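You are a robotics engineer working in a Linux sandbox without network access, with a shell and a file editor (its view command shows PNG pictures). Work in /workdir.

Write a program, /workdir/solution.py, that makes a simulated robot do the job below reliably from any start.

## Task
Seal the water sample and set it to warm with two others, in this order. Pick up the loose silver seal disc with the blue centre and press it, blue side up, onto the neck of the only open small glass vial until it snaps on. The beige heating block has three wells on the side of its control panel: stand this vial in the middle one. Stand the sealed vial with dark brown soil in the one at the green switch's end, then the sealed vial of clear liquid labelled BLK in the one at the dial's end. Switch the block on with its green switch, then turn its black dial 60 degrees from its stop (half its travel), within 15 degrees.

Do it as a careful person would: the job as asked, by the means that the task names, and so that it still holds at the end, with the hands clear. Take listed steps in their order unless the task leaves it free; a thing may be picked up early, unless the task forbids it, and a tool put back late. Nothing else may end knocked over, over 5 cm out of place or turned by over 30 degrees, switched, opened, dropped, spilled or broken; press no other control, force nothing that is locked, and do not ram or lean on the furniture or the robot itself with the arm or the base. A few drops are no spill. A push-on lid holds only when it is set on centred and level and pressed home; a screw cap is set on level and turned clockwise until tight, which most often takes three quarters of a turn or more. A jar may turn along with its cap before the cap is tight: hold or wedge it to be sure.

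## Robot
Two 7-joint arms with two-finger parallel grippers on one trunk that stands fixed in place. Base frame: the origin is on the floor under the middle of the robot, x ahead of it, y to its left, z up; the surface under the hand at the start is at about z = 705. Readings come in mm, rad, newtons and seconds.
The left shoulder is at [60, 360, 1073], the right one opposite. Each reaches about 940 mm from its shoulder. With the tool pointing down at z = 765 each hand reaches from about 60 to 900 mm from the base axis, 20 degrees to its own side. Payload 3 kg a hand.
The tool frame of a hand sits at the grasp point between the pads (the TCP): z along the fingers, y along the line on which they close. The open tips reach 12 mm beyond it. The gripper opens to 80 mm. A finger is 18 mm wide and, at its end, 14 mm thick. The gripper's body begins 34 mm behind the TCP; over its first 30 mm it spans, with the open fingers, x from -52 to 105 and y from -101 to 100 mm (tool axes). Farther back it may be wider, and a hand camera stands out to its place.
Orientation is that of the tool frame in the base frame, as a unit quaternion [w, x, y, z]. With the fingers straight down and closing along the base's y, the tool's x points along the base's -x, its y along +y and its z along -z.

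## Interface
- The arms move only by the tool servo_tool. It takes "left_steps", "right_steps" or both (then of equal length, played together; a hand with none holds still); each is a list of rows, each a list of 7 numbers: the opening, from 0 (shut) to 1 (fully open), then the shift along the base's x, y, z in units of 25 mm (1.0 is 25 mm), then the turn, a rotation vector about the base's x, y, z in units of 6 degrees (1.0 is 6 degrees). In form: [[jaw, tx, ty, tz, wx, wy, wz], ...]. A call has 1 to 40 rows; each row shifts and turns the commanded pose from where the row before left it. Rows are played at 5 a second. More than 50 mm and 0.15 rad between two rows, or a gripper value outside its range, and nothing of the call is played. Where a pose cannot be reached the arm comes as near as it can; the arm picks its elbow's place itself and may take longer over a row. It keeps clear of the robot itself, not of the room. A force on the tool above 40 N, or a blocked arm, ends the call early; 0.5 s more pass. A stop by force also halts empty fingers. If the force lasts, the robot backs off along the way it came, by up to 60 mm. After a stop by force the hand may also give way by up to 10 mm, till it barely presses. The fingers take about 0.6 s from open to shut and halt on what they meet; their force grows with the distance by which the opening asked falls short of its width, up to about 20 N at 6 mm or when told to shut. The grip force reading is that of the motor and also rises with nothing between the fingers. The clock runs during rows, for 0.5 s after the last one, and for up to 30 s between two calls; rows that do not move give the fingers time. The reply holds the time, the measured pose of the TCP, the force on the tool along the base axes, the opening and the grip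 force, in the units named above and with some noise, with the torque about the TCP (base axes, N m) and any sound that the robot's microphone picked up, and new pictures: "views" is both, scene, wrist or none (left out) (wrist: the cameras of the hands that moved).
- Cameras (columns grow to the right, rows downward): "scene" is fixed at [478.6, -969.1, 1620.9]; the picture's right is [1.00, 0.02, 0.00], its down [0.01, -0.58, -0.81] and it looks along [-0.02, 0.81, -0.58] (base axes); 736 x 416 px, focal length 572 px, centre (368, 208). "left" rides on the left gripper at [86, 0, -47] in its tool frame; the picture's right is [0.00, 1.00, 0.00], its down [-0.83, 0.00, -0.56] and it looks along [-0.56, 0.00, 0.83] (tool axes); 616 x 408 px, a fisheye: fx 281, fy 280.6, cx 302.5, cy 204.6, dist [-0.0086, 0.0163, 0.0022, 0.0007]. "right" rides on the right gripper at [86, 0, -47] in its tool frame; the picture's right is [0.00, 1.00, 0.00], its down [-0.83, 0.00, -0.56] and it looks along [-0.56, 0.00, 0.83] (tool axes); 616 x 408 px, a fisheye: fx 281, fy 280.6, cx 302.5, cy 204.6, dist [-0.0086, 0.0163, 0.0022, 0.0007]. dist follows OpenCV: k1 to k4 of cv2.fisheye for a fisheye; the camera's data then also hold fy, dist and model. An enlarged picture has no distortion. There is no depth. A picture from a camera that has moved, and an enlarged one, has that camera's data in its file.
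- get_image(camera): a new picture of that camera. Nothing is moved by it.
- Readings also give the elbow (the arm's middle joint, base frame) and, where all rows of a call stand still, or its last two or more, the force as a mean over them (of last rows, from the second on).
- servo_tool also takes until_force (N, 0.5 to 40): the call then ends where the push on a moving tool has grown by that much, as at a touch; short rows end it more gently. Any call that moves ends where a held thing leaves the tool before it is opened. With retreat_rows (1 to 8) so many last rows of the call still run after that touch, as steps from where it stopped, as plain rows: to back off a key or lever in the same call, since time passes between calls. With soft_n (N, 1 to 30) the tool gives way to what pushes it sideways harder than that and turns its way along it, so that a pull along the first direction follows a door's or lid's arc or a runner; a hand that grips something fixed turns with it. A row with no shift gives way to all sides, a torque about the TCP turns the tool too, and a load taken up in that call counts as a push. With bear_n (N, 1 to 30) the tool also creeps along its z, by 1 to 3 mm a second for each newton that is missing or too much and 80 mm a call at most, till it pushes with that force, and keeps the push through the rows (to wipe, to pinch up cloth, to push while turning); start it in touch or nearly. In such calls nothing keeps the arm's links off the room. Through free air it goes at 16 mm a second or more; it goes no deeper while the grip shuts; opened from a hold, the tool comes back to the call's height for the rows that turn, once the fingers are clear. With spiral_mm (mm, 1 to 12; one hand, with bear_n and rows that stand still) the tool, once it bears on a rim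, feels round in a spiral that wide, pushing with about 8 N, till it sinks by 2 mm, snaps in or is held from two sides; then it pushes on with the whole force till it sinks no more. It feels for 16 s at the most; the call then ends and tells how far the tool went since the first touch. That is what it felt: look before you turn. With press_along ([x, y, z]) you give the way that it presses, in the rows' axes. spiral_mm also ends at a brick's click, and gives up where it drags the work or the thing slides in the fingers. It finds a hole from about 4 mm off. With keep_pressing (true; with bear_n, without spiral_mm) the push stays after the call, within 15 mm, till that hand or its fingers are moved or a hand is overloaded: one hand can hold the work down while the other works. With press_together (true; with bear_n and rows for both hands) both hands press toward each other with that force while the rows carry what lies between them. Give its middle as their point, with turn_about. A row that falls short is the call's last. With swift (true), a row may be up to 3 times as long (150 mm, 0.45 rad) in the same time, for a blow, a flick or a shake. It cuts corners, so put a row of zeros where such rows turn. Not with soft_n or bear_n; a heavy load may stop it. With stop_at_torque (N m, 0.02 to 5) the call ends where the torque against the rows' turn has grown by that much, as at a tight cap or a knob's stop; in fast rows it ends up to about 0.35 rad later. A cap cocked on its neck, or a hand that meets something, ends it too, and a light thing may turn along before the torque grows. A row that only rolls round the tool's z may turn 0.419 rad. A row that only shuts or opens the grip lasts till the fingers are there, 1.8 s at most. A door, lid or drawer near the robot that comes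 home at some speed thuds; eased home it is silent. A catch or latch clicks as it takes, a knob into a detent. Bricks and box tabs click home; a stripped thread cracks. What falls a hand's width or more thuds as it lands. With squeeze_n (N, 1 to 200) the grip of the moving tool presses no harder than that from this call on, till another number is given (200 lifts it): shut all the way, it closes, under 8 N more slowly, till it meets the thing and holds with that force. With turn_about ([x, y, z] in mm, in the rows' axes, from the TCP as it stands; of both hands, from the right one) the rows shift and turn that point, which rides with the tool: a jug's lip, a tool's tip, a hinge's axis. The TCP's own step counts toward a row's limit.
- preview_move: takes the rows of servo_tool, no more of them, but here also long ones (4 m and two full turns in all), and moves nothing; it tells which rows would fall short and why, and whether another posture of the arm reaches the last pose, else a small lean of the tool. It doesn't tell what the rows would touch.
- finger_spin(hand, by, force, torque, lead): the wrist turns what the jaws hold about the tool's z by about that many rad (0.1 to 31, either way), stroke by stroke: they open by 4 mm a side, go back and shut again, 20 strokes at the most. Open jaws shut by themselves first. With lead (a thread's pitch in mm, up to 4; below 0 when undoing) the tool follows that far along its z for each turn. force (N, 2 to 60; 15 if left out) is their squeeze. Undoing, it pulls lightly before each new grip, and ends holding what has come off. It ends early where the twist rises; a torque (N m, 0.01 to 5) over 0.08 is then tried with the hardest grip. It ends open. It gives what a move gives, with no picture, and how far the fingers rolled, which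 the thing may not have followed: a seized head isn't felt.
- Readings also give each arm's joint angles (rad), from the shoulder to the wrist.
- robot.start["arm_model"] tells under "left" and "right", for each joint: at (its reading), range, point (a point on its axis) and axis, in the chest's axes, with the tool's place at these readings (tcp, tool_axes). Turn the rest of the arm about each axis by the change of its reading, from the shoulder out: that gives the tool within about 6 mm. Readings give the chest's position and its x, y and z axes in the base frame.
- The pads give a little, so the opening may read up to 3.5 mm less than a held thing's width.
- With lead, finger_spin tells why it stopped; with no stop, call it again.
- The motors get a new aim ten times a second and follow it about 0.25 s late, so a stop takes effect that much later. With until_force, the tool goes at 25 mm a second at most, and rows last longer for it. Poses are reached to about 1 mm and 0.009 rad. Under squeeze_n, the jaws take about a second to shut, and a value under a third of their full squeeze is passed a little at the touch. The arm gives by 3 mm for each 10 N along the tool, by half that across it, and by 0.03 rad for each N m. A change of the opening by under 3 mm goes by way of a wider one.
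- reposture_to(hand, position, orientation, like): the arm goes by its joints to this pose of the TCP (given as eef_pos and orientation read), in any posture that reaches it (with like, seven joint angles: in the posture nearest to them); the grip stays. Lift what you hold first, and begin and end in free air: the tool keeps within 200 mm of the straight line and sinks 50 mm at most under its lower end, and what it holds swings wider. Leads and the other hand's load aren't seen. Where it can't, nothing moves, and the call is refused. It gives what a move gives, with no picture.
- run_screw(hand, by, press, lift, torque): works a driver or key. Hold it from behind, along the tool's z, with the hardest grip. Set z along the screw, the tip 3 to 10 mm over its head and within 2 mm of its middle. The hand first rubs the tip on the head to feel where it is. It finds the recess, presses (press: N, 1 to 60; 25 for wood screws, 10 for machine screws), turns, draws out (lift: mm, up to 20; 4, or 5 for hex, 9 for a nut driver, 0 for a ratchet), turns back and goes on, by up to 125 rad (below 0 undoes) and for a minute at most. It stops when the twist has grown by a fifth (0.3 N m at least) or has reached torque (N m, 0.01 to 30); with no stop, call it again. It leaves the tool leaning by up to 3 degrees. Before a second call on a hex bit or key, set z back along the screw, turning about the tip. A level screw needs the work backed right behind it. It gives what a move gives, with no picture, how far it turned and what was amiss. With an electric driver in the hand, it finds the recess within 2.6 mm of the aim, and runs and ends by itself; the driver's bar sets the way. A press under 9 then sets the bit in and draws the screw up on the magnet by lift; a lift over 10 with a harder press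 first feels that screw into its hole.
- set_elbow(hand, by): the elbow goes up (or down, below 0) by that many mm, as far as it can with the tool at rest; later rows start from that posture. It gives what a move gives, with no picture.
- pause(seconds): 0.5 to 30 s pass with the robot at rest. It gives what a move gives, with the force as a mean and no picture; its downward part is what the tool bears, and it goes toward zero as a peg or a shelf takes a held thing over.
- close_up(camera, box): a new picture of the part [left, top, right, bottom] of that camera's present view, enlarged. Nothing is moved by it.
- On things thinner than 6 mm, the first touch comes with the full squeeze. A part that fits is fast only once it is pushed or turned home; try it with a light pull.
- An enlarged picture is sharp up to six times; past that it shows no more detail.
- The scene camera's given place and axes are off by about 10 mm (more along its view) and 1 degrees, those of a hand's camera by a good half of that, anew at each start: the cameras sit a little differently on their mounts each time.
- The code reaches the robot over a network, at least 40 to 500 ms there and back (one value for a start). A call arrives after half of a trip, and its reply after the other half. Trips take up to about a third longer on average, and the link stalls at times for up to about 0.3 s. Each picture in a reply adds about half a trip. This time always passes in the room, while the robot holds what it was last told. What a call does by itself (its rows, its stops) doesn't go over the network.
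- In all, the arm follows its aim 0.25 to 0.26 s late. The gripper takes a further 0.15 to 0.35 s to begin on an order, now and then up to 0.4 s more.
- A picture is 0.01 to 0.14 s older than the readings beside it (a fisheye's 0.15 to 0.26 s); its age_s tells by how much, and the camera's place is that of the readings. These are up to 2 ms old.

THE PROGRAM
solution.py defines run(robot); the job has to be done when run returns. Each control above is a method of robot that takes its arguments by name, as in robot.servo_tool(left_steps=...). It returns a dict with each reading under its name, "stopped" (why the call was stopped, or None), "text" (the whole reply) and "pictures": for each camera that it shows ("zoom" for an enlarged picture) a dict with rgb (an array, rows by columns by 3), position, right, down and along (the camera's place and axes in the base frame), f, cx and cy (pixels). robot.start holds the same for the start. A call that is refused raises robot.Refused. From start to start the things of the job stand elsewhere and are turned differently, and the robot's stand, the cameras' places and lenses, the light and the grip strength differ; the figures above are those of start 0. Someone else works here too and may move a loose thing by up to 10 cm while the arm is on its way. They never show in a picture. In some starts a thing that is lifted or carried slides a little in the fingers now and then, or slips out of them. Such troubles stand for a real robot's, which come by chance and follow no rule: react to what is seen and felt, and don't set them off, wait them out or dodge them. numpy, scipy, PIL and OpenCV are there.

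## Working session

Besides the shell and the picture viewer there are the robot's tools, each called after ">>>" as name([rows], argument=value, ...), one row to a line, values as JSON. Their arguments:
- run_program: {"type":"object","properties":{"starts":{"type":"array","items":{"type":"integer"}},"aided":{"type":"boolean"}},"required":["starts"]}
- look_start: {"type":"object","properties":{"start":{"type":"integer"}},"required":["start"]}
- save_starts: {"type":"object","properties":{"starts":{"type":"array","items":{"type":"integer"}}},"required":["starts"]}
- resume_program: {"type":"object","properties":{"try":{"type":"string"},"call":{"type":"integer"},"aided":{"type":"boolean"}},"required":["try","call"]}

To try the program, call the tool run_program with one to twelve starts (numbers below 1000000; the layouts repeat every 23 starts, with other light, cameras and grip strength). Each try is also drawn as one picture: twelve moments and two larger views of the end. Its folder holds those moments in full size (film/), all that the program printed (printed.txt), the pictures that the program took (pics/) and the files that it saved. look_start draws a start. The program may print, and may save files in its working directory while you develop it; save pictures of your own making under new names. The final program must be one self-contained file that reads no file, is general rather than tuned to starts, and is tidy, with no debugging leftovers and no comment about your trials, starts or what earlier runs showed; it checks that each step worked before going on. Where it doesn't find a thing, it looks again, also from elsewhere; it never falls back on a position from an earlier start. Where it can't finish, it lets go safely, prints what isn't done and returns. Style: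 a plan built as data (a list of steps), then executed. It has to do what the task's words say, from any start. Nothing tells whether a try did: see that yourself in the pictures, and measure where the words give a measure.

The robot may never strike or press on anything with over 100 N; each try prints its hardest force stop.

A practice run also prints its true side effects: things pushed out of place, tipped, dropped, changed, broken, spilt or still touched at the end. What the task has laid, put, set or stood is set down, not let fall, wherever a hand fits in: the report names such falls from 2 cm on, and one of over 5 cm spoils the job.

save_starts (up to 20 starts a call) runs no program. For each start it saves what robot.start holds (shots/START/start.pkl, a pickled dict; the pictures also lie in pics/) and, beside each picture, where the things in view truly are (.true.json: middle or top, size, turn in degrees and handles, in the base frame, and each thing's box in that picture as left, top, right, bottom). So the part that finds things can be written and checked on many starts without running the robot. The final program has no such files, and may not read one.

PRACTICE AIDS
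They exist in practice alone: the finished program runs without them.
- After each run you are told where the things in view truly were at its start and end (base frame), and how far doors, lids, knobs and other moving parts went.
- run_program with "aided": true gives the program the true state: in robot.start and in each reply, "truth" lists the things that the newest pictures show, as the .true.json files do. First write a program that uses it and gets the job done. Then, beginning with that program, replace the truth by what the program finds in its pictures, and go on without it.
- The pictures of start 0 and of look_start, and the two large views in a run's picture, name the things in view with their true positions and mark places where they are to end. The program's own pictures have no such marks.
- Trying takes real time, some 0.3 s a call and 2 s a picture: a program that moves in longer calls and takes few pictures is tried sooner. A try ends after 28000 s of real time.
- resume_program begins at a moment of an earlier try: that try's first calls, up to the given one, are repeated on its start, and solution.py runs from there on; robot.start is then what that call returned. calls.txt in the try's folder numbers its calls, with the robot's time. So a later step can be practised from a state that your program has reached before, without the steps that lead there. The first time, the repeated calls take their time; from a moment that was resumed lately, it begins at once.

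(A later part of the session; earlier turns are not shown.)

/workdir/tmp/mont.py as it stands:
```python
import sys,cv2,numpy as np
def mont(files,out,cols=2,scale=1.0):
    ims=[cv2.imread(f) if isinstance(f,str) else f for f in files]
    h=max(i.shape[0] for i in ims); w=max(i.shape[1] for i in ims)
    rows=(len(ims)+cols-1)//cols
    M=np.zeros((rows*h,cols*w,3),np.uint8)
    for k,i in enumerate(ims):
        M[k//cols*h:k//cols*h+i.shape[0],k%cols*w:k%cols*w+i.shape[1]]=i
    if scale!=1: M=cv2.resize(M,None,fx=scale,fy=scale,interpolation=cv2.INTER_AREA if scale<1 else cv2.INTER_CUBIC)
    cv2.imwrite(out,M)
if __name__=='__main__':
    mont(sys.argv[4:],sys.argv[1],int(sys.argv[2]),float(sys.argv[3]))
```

View /workdir/tmp/a.png

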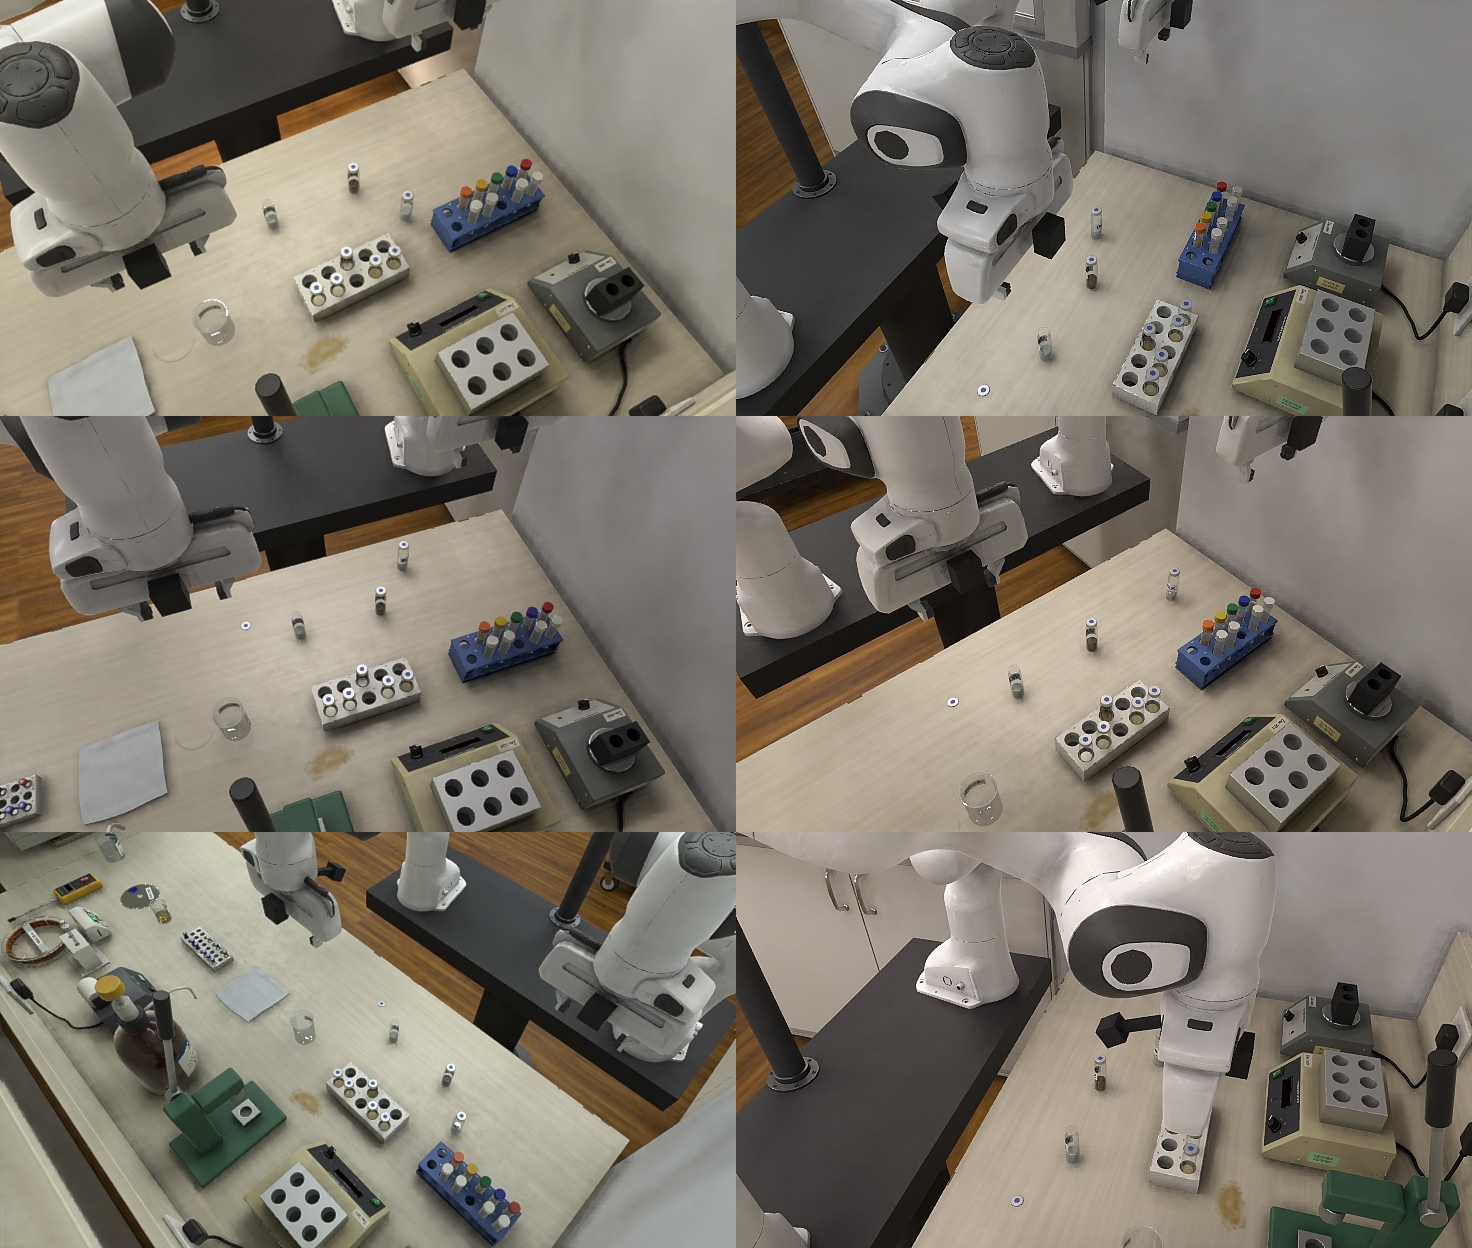

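View /workdir/tmp/b.png

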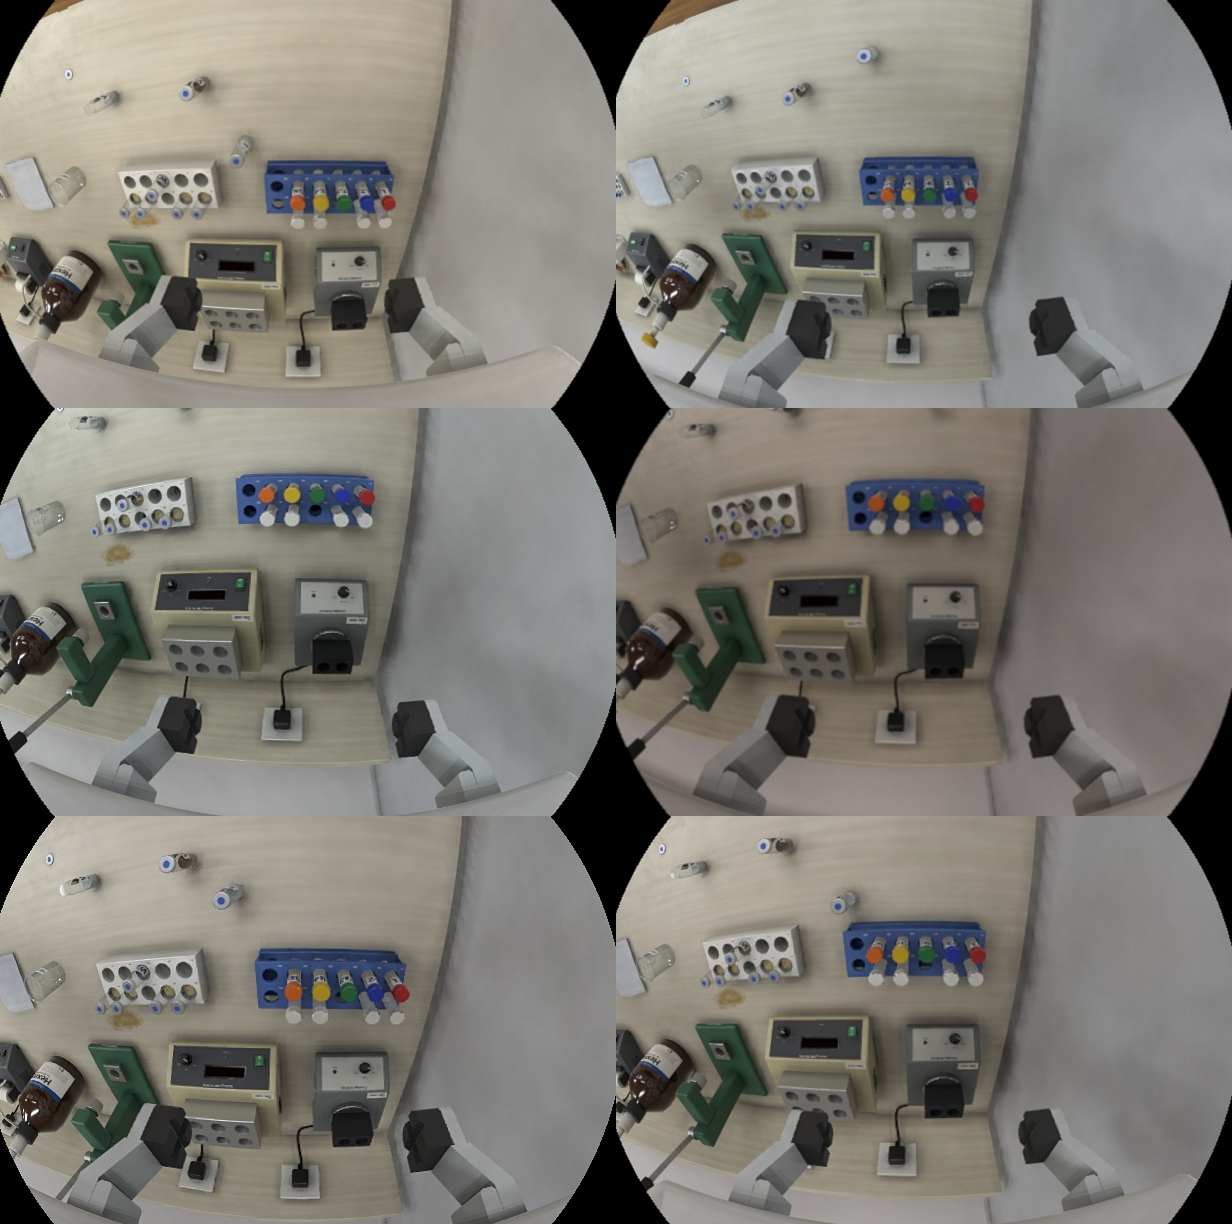

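```bash
cd /workdir; cat > tmp/kin.py <<'E'
import pickle,numpy as np
from scipy.spatial.transform import Rotation as Rot
from scipy.optimize import least_squares
st=pickle.load(open('/workdir/shots/0/start.pkl','rb'))
CH=np.array(st['chest position'])
def fk(hand,q,pts=False):
    m=st['arm_model'][hand]
    R=np.eye(3);t=np.zeros(3);P=[]
    for i in range(7):
        a=np.array(m['axis'][i]);a/=np.linalg.norm(a);p=np.array(m['point'][i])
        P.append(R@p+t+CH)
        Ri=Rot.from_rotvec(a*(q[i]-m['at'][i])).as_matrix()
        t=t+R@(p-Ri@p);R=R@Ri
    out=R@np.array(m['tcp'])+t+CH, R@np.array(m['tool_axes']).T
    return out+(np.array(P),) if pts else out
def ik(hand,p,R,q0=None):
    m=st['arm_model'][hand];rg=np.array(m['range'])
    q0=np.array(m['at'] if q0 is None else q0)
    def f(q):
        a,b=fk(hand,q)
        return np.r_[a-p,200*Rot.from_matrix(b@R.T).as_rotvec(),0.3*(q-q0)]
    r=least_squares(f,np.clip(q0,rg[:,0]+1e-3,rg[:,1]-1e-3),bounds=(rg[:,0],rg[:,1]))
    return r.x,np.linalg.norm(r.fun[:6])
def ori(yaw,tilt,roll=0):
    R0=np.diag([-1.,1,-1])
    return Rot.from_euler('z',yaw,degrees=True).as_matrix()@Rot.from_euler('y',-tilt,degrees=True).as_matrix()@R0@Rot.from_euler('z',roll,degrees=True).as_matrix()
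if __name__=='__main__':
    np.set_printoptions(precision=2,suppress=True,linewidth=150)
    print(ori(0,40))
    for P in [(881,18,812),(881,18,870)]:
      for yaw in [0,-10,-22]:
        for tilt in [20,30,35,40,45,50,60]:
            q,e=ik('left',np.array(P),ori(yaw,tilt,180),[0.3,0.8,0,1.2,0,2.4,-3.0])
            print(P,yaw,tilt,round(e,1),q)
E
python3 tmp/kin.py
```

```text
[[-0.77  0.    0.64]
 [ 0.    1.    0.  ]
 [-0.64  0.   -0.77]]
(881, 18, 812) 0 20 22.2 [ 0.46  1.46 -0.16  0.47  0.    0.84 -2.68]
(881, 18, 812) 0 30 6.0 [ 0.49  1.49 -0.26  0.47  0.    0.71 -2.61]
(881, 18, 812) 0 35 0.0 [ 0.49  1.46 -0.2   0.56 -0.15  0.59 -2.52]
(881, 18, 812) 0 40 0.0 [ 0.54  1.39 -0.3   0.75 -0.16  0.42 -2.44]
(881, 18, 812) 0 45 0.0 [ 0.6   1.38 -0.42  0.83 -0.13  0.29 -2.37]
(881, 18, 812) 0 50 0.0 [ 0.68  1.42 -0.58  0.87 -0.03  0.18 -2.32]
(881, 18, 812) 0 60 0.0 [ 0.82  1.58 -0.92  0.9   0.25  0.04 -2.24]
(881, 18, 812) -10 20 19.9 [ 0.43  1.46 -0.09  0.47  0.    0.82 -2.88]
(881, 18, 812) -10 30 2.7 [ 0.45  1.49 -0.15  0.47 -0.    0.67 -2.84]
(881, 18, 812) -10 35 0.0 [ 0.45  1.39 -0.12  0.7  -0.11  0.47 -2.77]
(881, 18, 812) -10 40 0.0 [ 0.49  1.35 -0.18  0.81 -0.11  0.31 -2.72]
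(881, 18, 812) -10 45 0.0 [ 0.53  1.35 -0.28  0.88 -0.06  0.18 -2.68]
(881, 18, 812) -10 50 0.0 [ 0.59  1.38 -0.39  0.9   0.03  0.06 -2.67]
(881, 18, 812) -10 60 0.0 [ 0.7   1.51 -0.62  0.87  0.3  -0.11 -2.68]
(881, 18, 812) -22 20 18.8 [ 0.4   1.46 -0.01  0.47  0.    0.82 -3.13]
(881, 18, 812) -22 30 1.2 [ 0.4   1.49 -0.01  0.47  0.    0.66 -3.13]
(881, 18, 812) -22 35 0.0 [ 0.38  1.37  0.03  0.74 -0.07  0.43 -3.1 ]
(881, 18, 812) -22 40 0.0 [ 0.38  1.34  0.03  0.84 -0.09  0.27 -3.08]
(881, 18, 812) -22 45 0.0 [ 0.38  1.34  0.02  0.89 -0.1   0.13 -3.06]
(881, 18, 812) -22 50 0.0 [ 0.39  1.36 -0.    0.91 -0.09  0.   -3.05]
(881, 18, 812) -22 60 0.0 [ 0.41  1.44 -0.05  0.86 -0.04 -0.2  -3.04]
(881, 18, 870) 0 20 17.5 [ 0.46  1.38 -0.15  0.47  0.    0.93 -2.69]
(881, 18, 870) 0 30 0.0 [ 0.47  1.37 -0.15  0.53 -0.13  0.78 -2.6 ]
(881, 18, 870) 0 35 0.0 [ 0.51  1.25 -0.2   0.79 -0.16  0.56 -2.53]
(881, 18, 870) 0 40 0.0 [ 0.56  1.22 -0.29  0.9  -0.17  0.42 -2.46]
(881, 18, 870) 0 45 0.0 [ 0.63  1.23 -0.41  0.97 -0.13  0.3  -2.41]
(881, 18, 870) 0 50 0.0 [ 0.72  1.27 -0.56  1.02 -0.03  0.19 -2.38]
(881, 18, 870) 0 60 0.0 [ 0.87  1.42 -0.86  1.05  0.27  0.02 -2.38]
(881, 18, 870) -10 20 15.1 [ 0.43  1.38 -0.09  0.47  0.    0.91 -2.89]
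(881, 18, 870) -10 30 0.0 [ 0.44  1.28 -0.07  0.69 -0.1   0.66 -2.82]
(881, 18, 870) -10 35 0.0 [ 0.46  1.22 -0.11  0.86 -0.12  0.48 -2.77]
(881, 18, 870) -10 40 0.0 [ 0.49  1.19 -0.17  0.96 -0.12  0.33 -2.73]
(881, 18, 870) -10 45 0.0 [ 0.54  1.2  -0.26  1.02 -0.08  0.19 -2.7 ]
(881, 18, 870) -10 50 0.0 [ 0.61  1.22 -0.37  1.05  0.01  0.07 -2.7 ]
(881, 18, 870) -10 60 0.0 [ 0.72  1.33 -0.55  1.05  0.28 -0.13 -2.77]
(881, 18, 870) -22 20 13.9 [ 0.4   1.38 -0.01  0.47  0.    0.91 -3.13]
(881, 18, 870) -22 30 0.0 [ 0.38  1.26  0.04  0.74 -0.06  0.62 -3.11]
(881, 18, 870) -22 35 0.0 [ 0.37  1.21  0.04  0.89 -0.08  0.44 -3.09]
(881, 18, 870) -22 40 0.0 [ 0.37  1.18  0.04  0.98 -0.09  0.29 -3.07]
(881, 18, 870) -22 45 0.0 [ 0.37  1.18  0.02  1.03 -0.1   0.15 -3.06]
(881, 18, 870) -22 50 0.0 [ 0.38  1.19  0.    1.06 -0.1   0.02 -3.04]
(881, 18, 870) -22 60 0.0 [ 0.41  1.25 -0.05  1.05 -0.05 -0.21 -3.05]
```

```bash
cd /workdir; mkdir -p dev; cat > dev/lib0.py <<'E'
import numpy as np, cv2, pickle
from scipy.spatial.transform import Rotation as Rot
np.set_printoptions(precision=2,suppress=True,linewidth=160)
def ori(yaw,tilt,roll=0):
    return (Rot.from_euler('ZY',[yaw,-tilt],degrees=True).as_matrix()@np.diag([-1.,1,-1])@Rot.from_euler('z',roll,degrees=True).as_matrix())
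def q2R(q): return Rot.from_quat([q[1],q[2],q[3],q[0]]).as_matrix()
def R2q(R):
    q=Rot.from_matrix(R).as_quat(); return [float(q[3]),float(q[0]),float(q[1]),float(q[2])]
class Arm:
    def __init__(s,robot,hand):
        s.r=robot;s.h=hand;s.last=robot.start;s.jaw=min(1,s.last[hand+'_gripper_width']/80);s.log=[]
    @property
    def p(s): return np.array(s.last[s.h+'_eef_pos'])
    @property
    def R(s): return q2R(s.last[s.h+'_orientation'])
    def say(s,tag=''):
        l=s.last;h=s.h
        print(tag,'t',l['clock'],'p',s.p,'q',l[h+'_orientation'],'F',l[h+'_ft_force'],'w',l[h+'_gripper_width'],'gf',l[h+'_gripper_force'],'J',l[h+'_joint angles'],l['stopped'])
    def rows(s,rows,**k):
        s.last=s.r.servo_tool(**{s.h+'_steps':[[float(x) for x in r] for r in rows]},**k);return s.last
    def go(s,p=None,R=None,step=30,rstep=0.12,jaw=None,hold=0,**k):
        if jaw is not None: s.jaw=jaw
        d=np.zeros(3) if p is None else np.array(p,float)-s.p
        w=np.zeros(3) if R is None else Rot.from_matrix(R@s.R.T).as_rotvec()
        n=int(max(1,np.ceil(np.linalg.norm(d)/step),np.ceil(np.linalg.norm(w)/rstep)))
        rows=[[s.jaw,*(d/n/25),*(np.degrees(w)/n/6)]]*n+[[s.jaw,0,0,0,0,0,0]]*hold
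        for i in range(0,len(rows),40): s.rows(rows[i:i+40],**k)
        s.say('go')
        if p is not None: print('   err',s.p-np.array(p),'' if R is None else np.degrees(Rot.from_matrix(s.R@R.T).as_rotvec()))
        return s.last
    def pic(s,cam=None,box=None,tag=''):
        cam=cam or s.h
        r=s.r.get_image(camera=cam) if box is None else s.r.close_up(camera=cam,box=[int(b) for b in box])
        p=list(r['pictures'].values())[0]
        s.log.append(dict(tag=tag,cam=cam,box=box,pic=p,p=s.p,R=s.R,reply={k:v for k,v in r.items() if k!='pictures'}))
        return p
    def save(s,name='log.pkl'): pickle.dump(s.log,open(name,'wb'))
def project(pic,P):
    d=np.array(P,float)-pic['position'];x,y,z=d@pic['right'],d@pic['down'],d@pic['along']
    if pic.get('model')=='fisheye':
        r=np.hypot(x,y);t=np.arctan2(r,z);k=pic['dist'];td=t*(1+k[0]*t**2+k[1]*t**4+k[2]*t**6+k[3]*t**8)
        return np.array([pic['cx']+pic['f']*td*x/r,pic['cy']+pic['fy']*td*y/r]).T
    return np.array([pic['cx']+pic['f']*x/z,pic['cy']+pic['f']*y/z]).T
def box(uv,w,h=None):
    h=h or w*2/3
    return [uv[0]-w/2,uv[1]-h/2,uv[0]+w/2,uv[1]+h/2]
E
cat > dev/e1.py <<'E'
def run(robot):
    L=Arm(robot,'left');Rr=Arm(robot,'right')
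    Rr.go([400,-480,1080])
    L.last=Rr.last
    L.go([450,150,1000],ori(0,0,90))
    L.go([450,100,1000],ori(0,20,180))
    L.go([450,100,950],ori(0,35,180))
    p=L.pic()
    print({k:v for k,v in p.items() if k!='rgb'})
    z=L.pic(box=box(project(p,[430,100,760]),150))
    print({k:(v if k!='rgb' else v.shape) for k,v in z.items()}); print(L.log[-1]['reply']['text'])
    z=L.pic(box=box(project(p,[430,-70,760]),100,100))
    print({k:(v if k!='rgb' else v.shape) for k,v in z.items()})
    z=L.pic(box=box(project(p,[370,-170,705]),60,60))
    print({k:(v if k!='rgb' else v.shape) for k,v in z.items()})
    z=L.pic(box=[150,230,460,408])
    s=L.pic('scene')
    L.pic('scene',box(project(s,L.p+[0,0,30]),200))
    L.go([760,110,900],ori(-15,38,180))
    p=L.pic()
    L.pic(box=box(project(p,[742,50,752]),100))
    L.pic(box=box(project(p,[744,182,747]),100))
    L.pic(box=box(project(p,[850,110,791]),300))
    L.go([640,110,900],ori(0,50,180))
    p=L.pic()
    L.pic(box=box(project(p,[742,50,752]),100))
    L.pic(box=box(project(p,[744,182,747]),100))
    s=L.pic('scene')
    L.pic('scene',box(project(s,L.p+[0,0,30]),200))
    L.save()
E
cat dev/lib0.py dev/e1.py > solution.py
```

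```text
(no output)
```

>>> run_program(starts=[0], aided=true)

```text
start 0: the program ran to its end; ended at 25 s after 22 calls; force stops 0; side effects: none; picture: runs/003_start0/film.png
truly, at the start (base frame, mm): uncrimped water vial middle [430.0, -70.0, 742.0], turned -90.0 degrees; middle front block well top [831.0, 110.0, 791.0], turned -90.0 degrees; uncrimped soil vial middle [430.0, 100.0, 742.0], turned -90.0 degrees; left front block well top [831.0, 152.0, 791.0], turned -90.0 degrees; blank headspace vial middle [463.0, 262.0, 743.0], turned 147.0 degrees; right front block well top [831.0, 68.0, 791.0], turned -90.0 degrees; heating block switch middle [744.0, 182.0, 747.0], turned to -7.0 degrees (shut -7.0, open 7.0); block temperature dial middle [742.0, 50.0, 752.0], turned to 0.0 degrees (shut 0.0, open 120.0); crimper lever middle [861.0, -178.0, 1029.0], turned to -0.0 degrees (shut 0.0, open 60.0); crimper jaw middle [810.0, -150.0, 838.0], slid to -0.0 (shut 0.0, open 27.0); solvent beaker middle [580.0, -230.0, 741.0], turned -90.0 degrees; yellow tube cap middle [584.0, 274.0, 803.0], turned -84.0 degrees; headspace vial middle [618.0, -62.0, 747.0], turned -107.0 degrees; headspace vial middle [618.0, -26.0, 747.0], turned -94.0 degrees; dispenser plunger middle [870.0, -380.0, 1007.0], slid to -0.0 (shut 0.0, open 28.0); crimp cap middle [430.0, 100.0, 782.0], turned -90.0 degrees
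truly, at the end (base frame, mm): uncrimped water vial middle [430.0, -70.0, 742.0], turned -90.0 degrees; middle front block well top [831.0, 110.0, 791.0], turned -90.0 degrees; uncrimped soil vial middle [430.0, 100.0, 742.0], turned -90.0 degrees; left front block well top [831.0, 152.0, 791.0], turned -90.0 degrees; blank headspace vial middle [463.0, 262.0, 743.0], turned 147.0 degrees; right front block well top [831.0, 68.0, 791.0], turned -90.0 degrees; heating block switch middle [744.0, 182.0, 747.0], turned to -7.0 degrees (shut -7.0, open 7.0); block temperature dial middle [742.0, 50.0, 752.0], turned to 0.0 degrees (shut 0.0, open 120.0); headspace vial middle [618.0, 82.0, 747.0], turned -105.0 degrees; headspace vial middle [618.0, 46.0, 747.0], turned -68.0 degrees; crimped oil vial middle [582.0, 10.0, 747.0], turned -104.0 degrees; empty tube middle [616.0, 242.0, 759.0], turned -96.0 degrees; yellow tube cap middle [584.0, 274.0, 803.0], turned -84.0 degrees; orange-capped sample tube middle [584.0, 242.0, 759.0], turned -100.0 degrees; headspace vial middle [618.0, -26.0, 747.0], turned -94.0 degrees; headspace rack middle [600.0, 10.0, 722.0], turned -90.0 degrees
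truly, parts that move: heating block switch turns from -7 (shut) to 7 (open) degrees: -7 at the start, -7 to -7 on the way, -7 at the end; block temperature dial turns from 0 (shut) to 120 (open) degrees: 0 at the start, 0 to 0 on the way, 0 at the end; crimper lever turns from 0 (shut) to 60 (open) degrees: -0 at the start, -0 to -0 on the way, -0 at the end; crimper jaw slides from 0 (shut) to 27 (open) mm: -0 at the start, -0 to -0 on the way, -0 at the end; dispenser plunger slides from 0 (shut) to 28 (open) mm: -0 at the start, -0 to -0 on the way, -0 at the end
go t 3.1 p [ 401.2 -478.7 1082.9] q [0.001, 0.0, 1.0, 0.001] F [-0.1, 0.3, 0.4] w 79.8 gf 0.1 J [-0.047, -0.618, -0.262, 2.609, -0.162, 1.136, -0.194] None
   err [1.2 1.3 2.9] 
go t 6.7 p [ 450.7  152.6 1000.1] q [0.001, 0.708, 0.706, 0.002] F [0.2, -0.6, -0.8] w 80.0 gf 0.1 J [0.45, -0.22, 0.038, 2.515, 0.009, 0.845, -1.091] None
   err [0.7 2.6 0.1] [ 0.08 -0.24 -0.16]
go t 10.4 p [ 449.4   96.6 1000. ] q [-0.004, 0.985, 0.002, 0.175] F [-0.7, -0.2, -0.3] w 80.0 gf 0.1 J [0.583, -0.229, 0.035, 2.613, -0.415, 0.511, -2.18] None
   err [-0.6 -3.4  0. ] [ 0.41 -0.15  0.31]
go t 11.8 p [451.9  99.4 949.9] q [0.002, 0.954, 0.001, 0.299] F [-1.4, 0.9, -0.5] w 80.0 gf 0.1 J [0.33, -0.11, 0.209, 2.637, -1.307, 0.284, -1.375] None
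   err [ 1.9 -0.6 -0.1] [-0.25  0.2   0.04]
{'position': array([ 495.4,  100.3, 1037.1]), 'right': array([-0., -1.,  0.]), 'down': array([-1.  ,  0.  , -0.01]), 'along': array([ 0.01, -0.  , -1.  ]), 'f': 281.0, 'cx': 302.5, 'cy': 204.6, 'fy': 280.6, 'dist': array([-0.01,  0.02,  0.  ,  0.  ]), 'model': 'fisheye', 'age_s': 0.244}
{'position': array([ 495.3,  100.3, 1037. ]), 'right': array([-0., -1.,  0.]), 'down': array([-1.  ,  0.  , -0.01]), 'along': array([ 0.01, -0.  , -1.  ]), 'f': 1056.7, 'cx': 314.3, 'cy': 33.2, 'age_s': 0.254, 'rgb': (616, 616, 3)}
3.76 times; it has an f, cx and cy of its own
{'position': array([ 495.4,  100.3, 1037. ]), 'right': array([-0., -1.,  0.]), 'down': array([-1.  ,  0.  , -0.01]), 'along': array([ 0.01, -0.  , -1.  ]), 'f': 1112.2, 'cx': -421.1, 'cy': 1.8, 'age_s': 0.231, 'rgb': (616, 616, 3)}
{'position': array([ 495.4,  100.3, 1037.1]), 'right': array([-0., -1.,  0.]), 'down': array([-1.  ,  0.  , -0.01]), 'along': array([ 0.01, -0.  , -1.  ]), 'f': 1494.8, 'cx': -940.2, 'cy': -290.5, 'age_s': 0.251, 'rgb': (616, 616, 3)}
go t 18.5 p [755.1 110.  901.3] q [0.042, 0.937, -0.125, 0.322] F [-1.6, 0.1, 0.5] w 80.0 gf 0.0 J [0.019, 0.679, 0.264, 1.766, -1.15, 0.117, -2.126] None
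   err [-4.9  0.   1.3] [ 0.12  0.05 -0.16]
go t 22.4 p [643.5 109.8 899.4] q [0.002, 0.907, -0.001, 0.422] F [-0.7, -1.1, -0.1] w 80.0 gf 0.1 J [0.403, 0.405, -0.021, 2.07, -2.087, 0.325, -0.771] None
   err [ 3.5 -0.2 -0.6] [-0.16  0.1  -0.2 ]
```

```bash
cd /workdir; ls -R runs/003_start0; cat runs/003_start0/calls.txt | cut -c1-200
```

```text
runs/003_start0:
calls.txt
film
film.png
log.pkl
pics
printed.txt
solution.py

runs/003_start0/film:
00_0s.png
01_7s.png
02_7s.png
03_12s.png
04_12s.png
05_15s.png
06_15s.png
07_20s.png
08_20s.png
09_24s.png
10_24s.png
11_25s.png

runs/003_start0/pics:
000_left.json
000_left.png
000_right.json
000_right.png
000_scene.json
000_scene.png
006_left.json
006_left.png
008_zoom.json
008_zoom.png
009_zoom.json
009_zoom.png
010_zoom.json
010_zoom.png
011_zoom.json
011_zoom.png
012_scene.json
012_scene.png
013_zoom.json
013_zoom.png
015_left.json
015_left.png
016_zoom.json
016_zoom.png
017_zoom.json
017_zoom.png
019_zoom.json
019_zoom.png
021_left.json
021_left.png
022_zoom.json
022_zoom.png
023_zoom.json
023_zoom.png
024_scene.json
024_scene.png
025_zoom.json
025_zoom.png
1 3.1 s servo_tool
2 6.7 s servo_tool
3 10.4 s servo_tool
4 11.8 s servo_tool
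5 12.2 s get_image
6 12.7 s close_up
7 13.2 s close_up
8 13.7 s close_up
9 14.2 s close_up
10 14.7 s get_image
11 15.2 s close_up
12 18.5 s servo_tool
13 18.8 s get_image
14 19.3 s close_up
15 19.8 s close_up
16 20.3 s close_up
17 22.4 s servo_tool
18 22.7 s get_image
19 23.3 s close_up
20 23.8 s close_up
21 24.3 s get_image
22 24.8 s close_up
```

View /workdir/runs/003_start0/film.png

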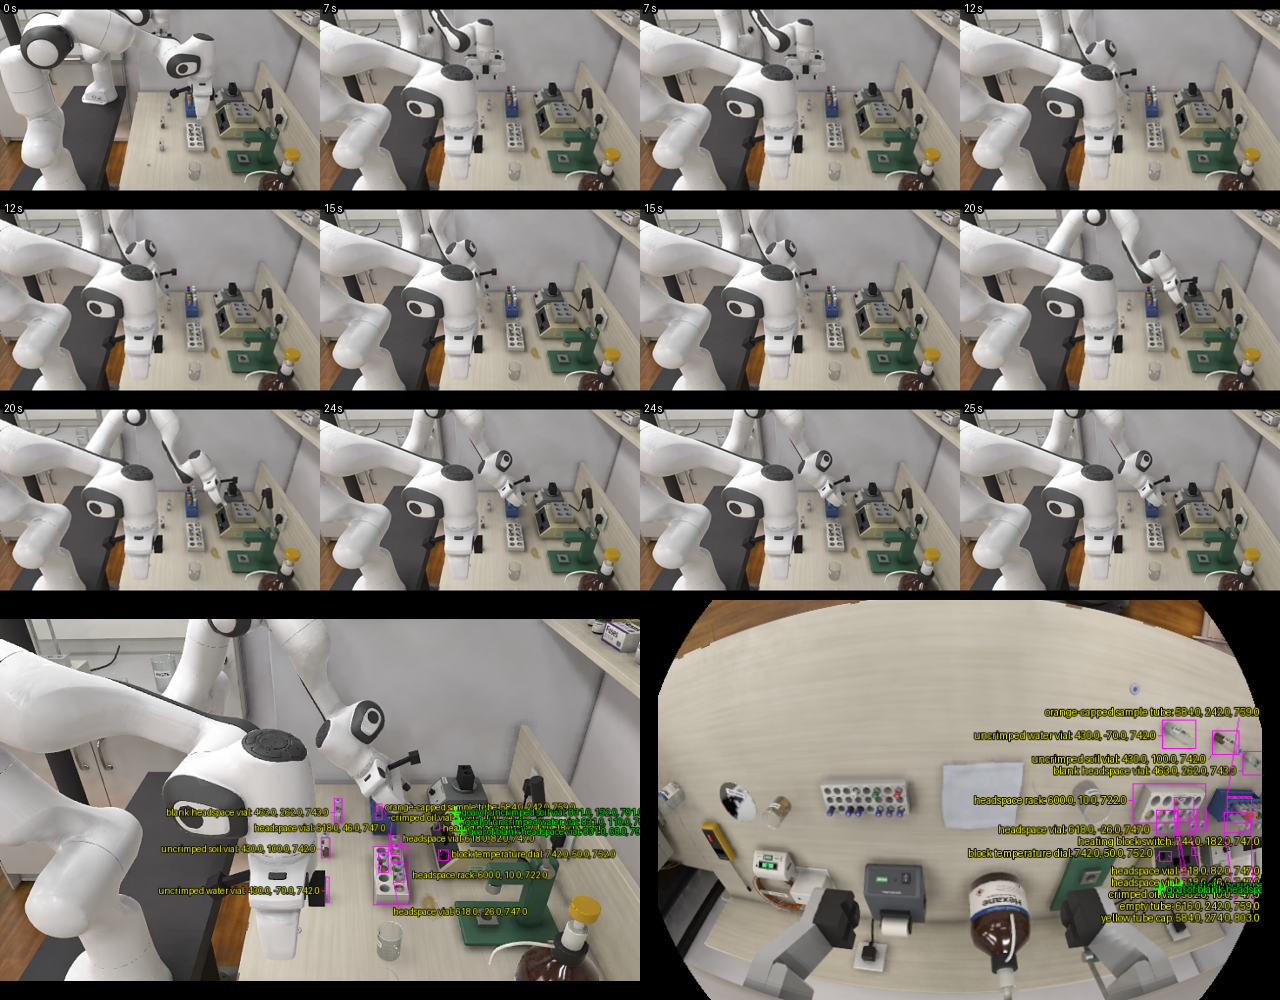

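```bash
cd /workdir/runs/003_start0/pics; python3 ../../../tmp/mont.py ../../../tmp/a.png 3 1 006_left.png 008_zoom.png 009_zoom.png 010_zoom.png 011_zoom.png 013_zoom.png;  python3 ../../../tmp/mont.py ../../../tmp/b.png 3 1 015_left.png 016_zoom.png 017_zoom.png 019_zoom.png 022_zoom.png 023_zoom.png
```

```text
(no output)
```

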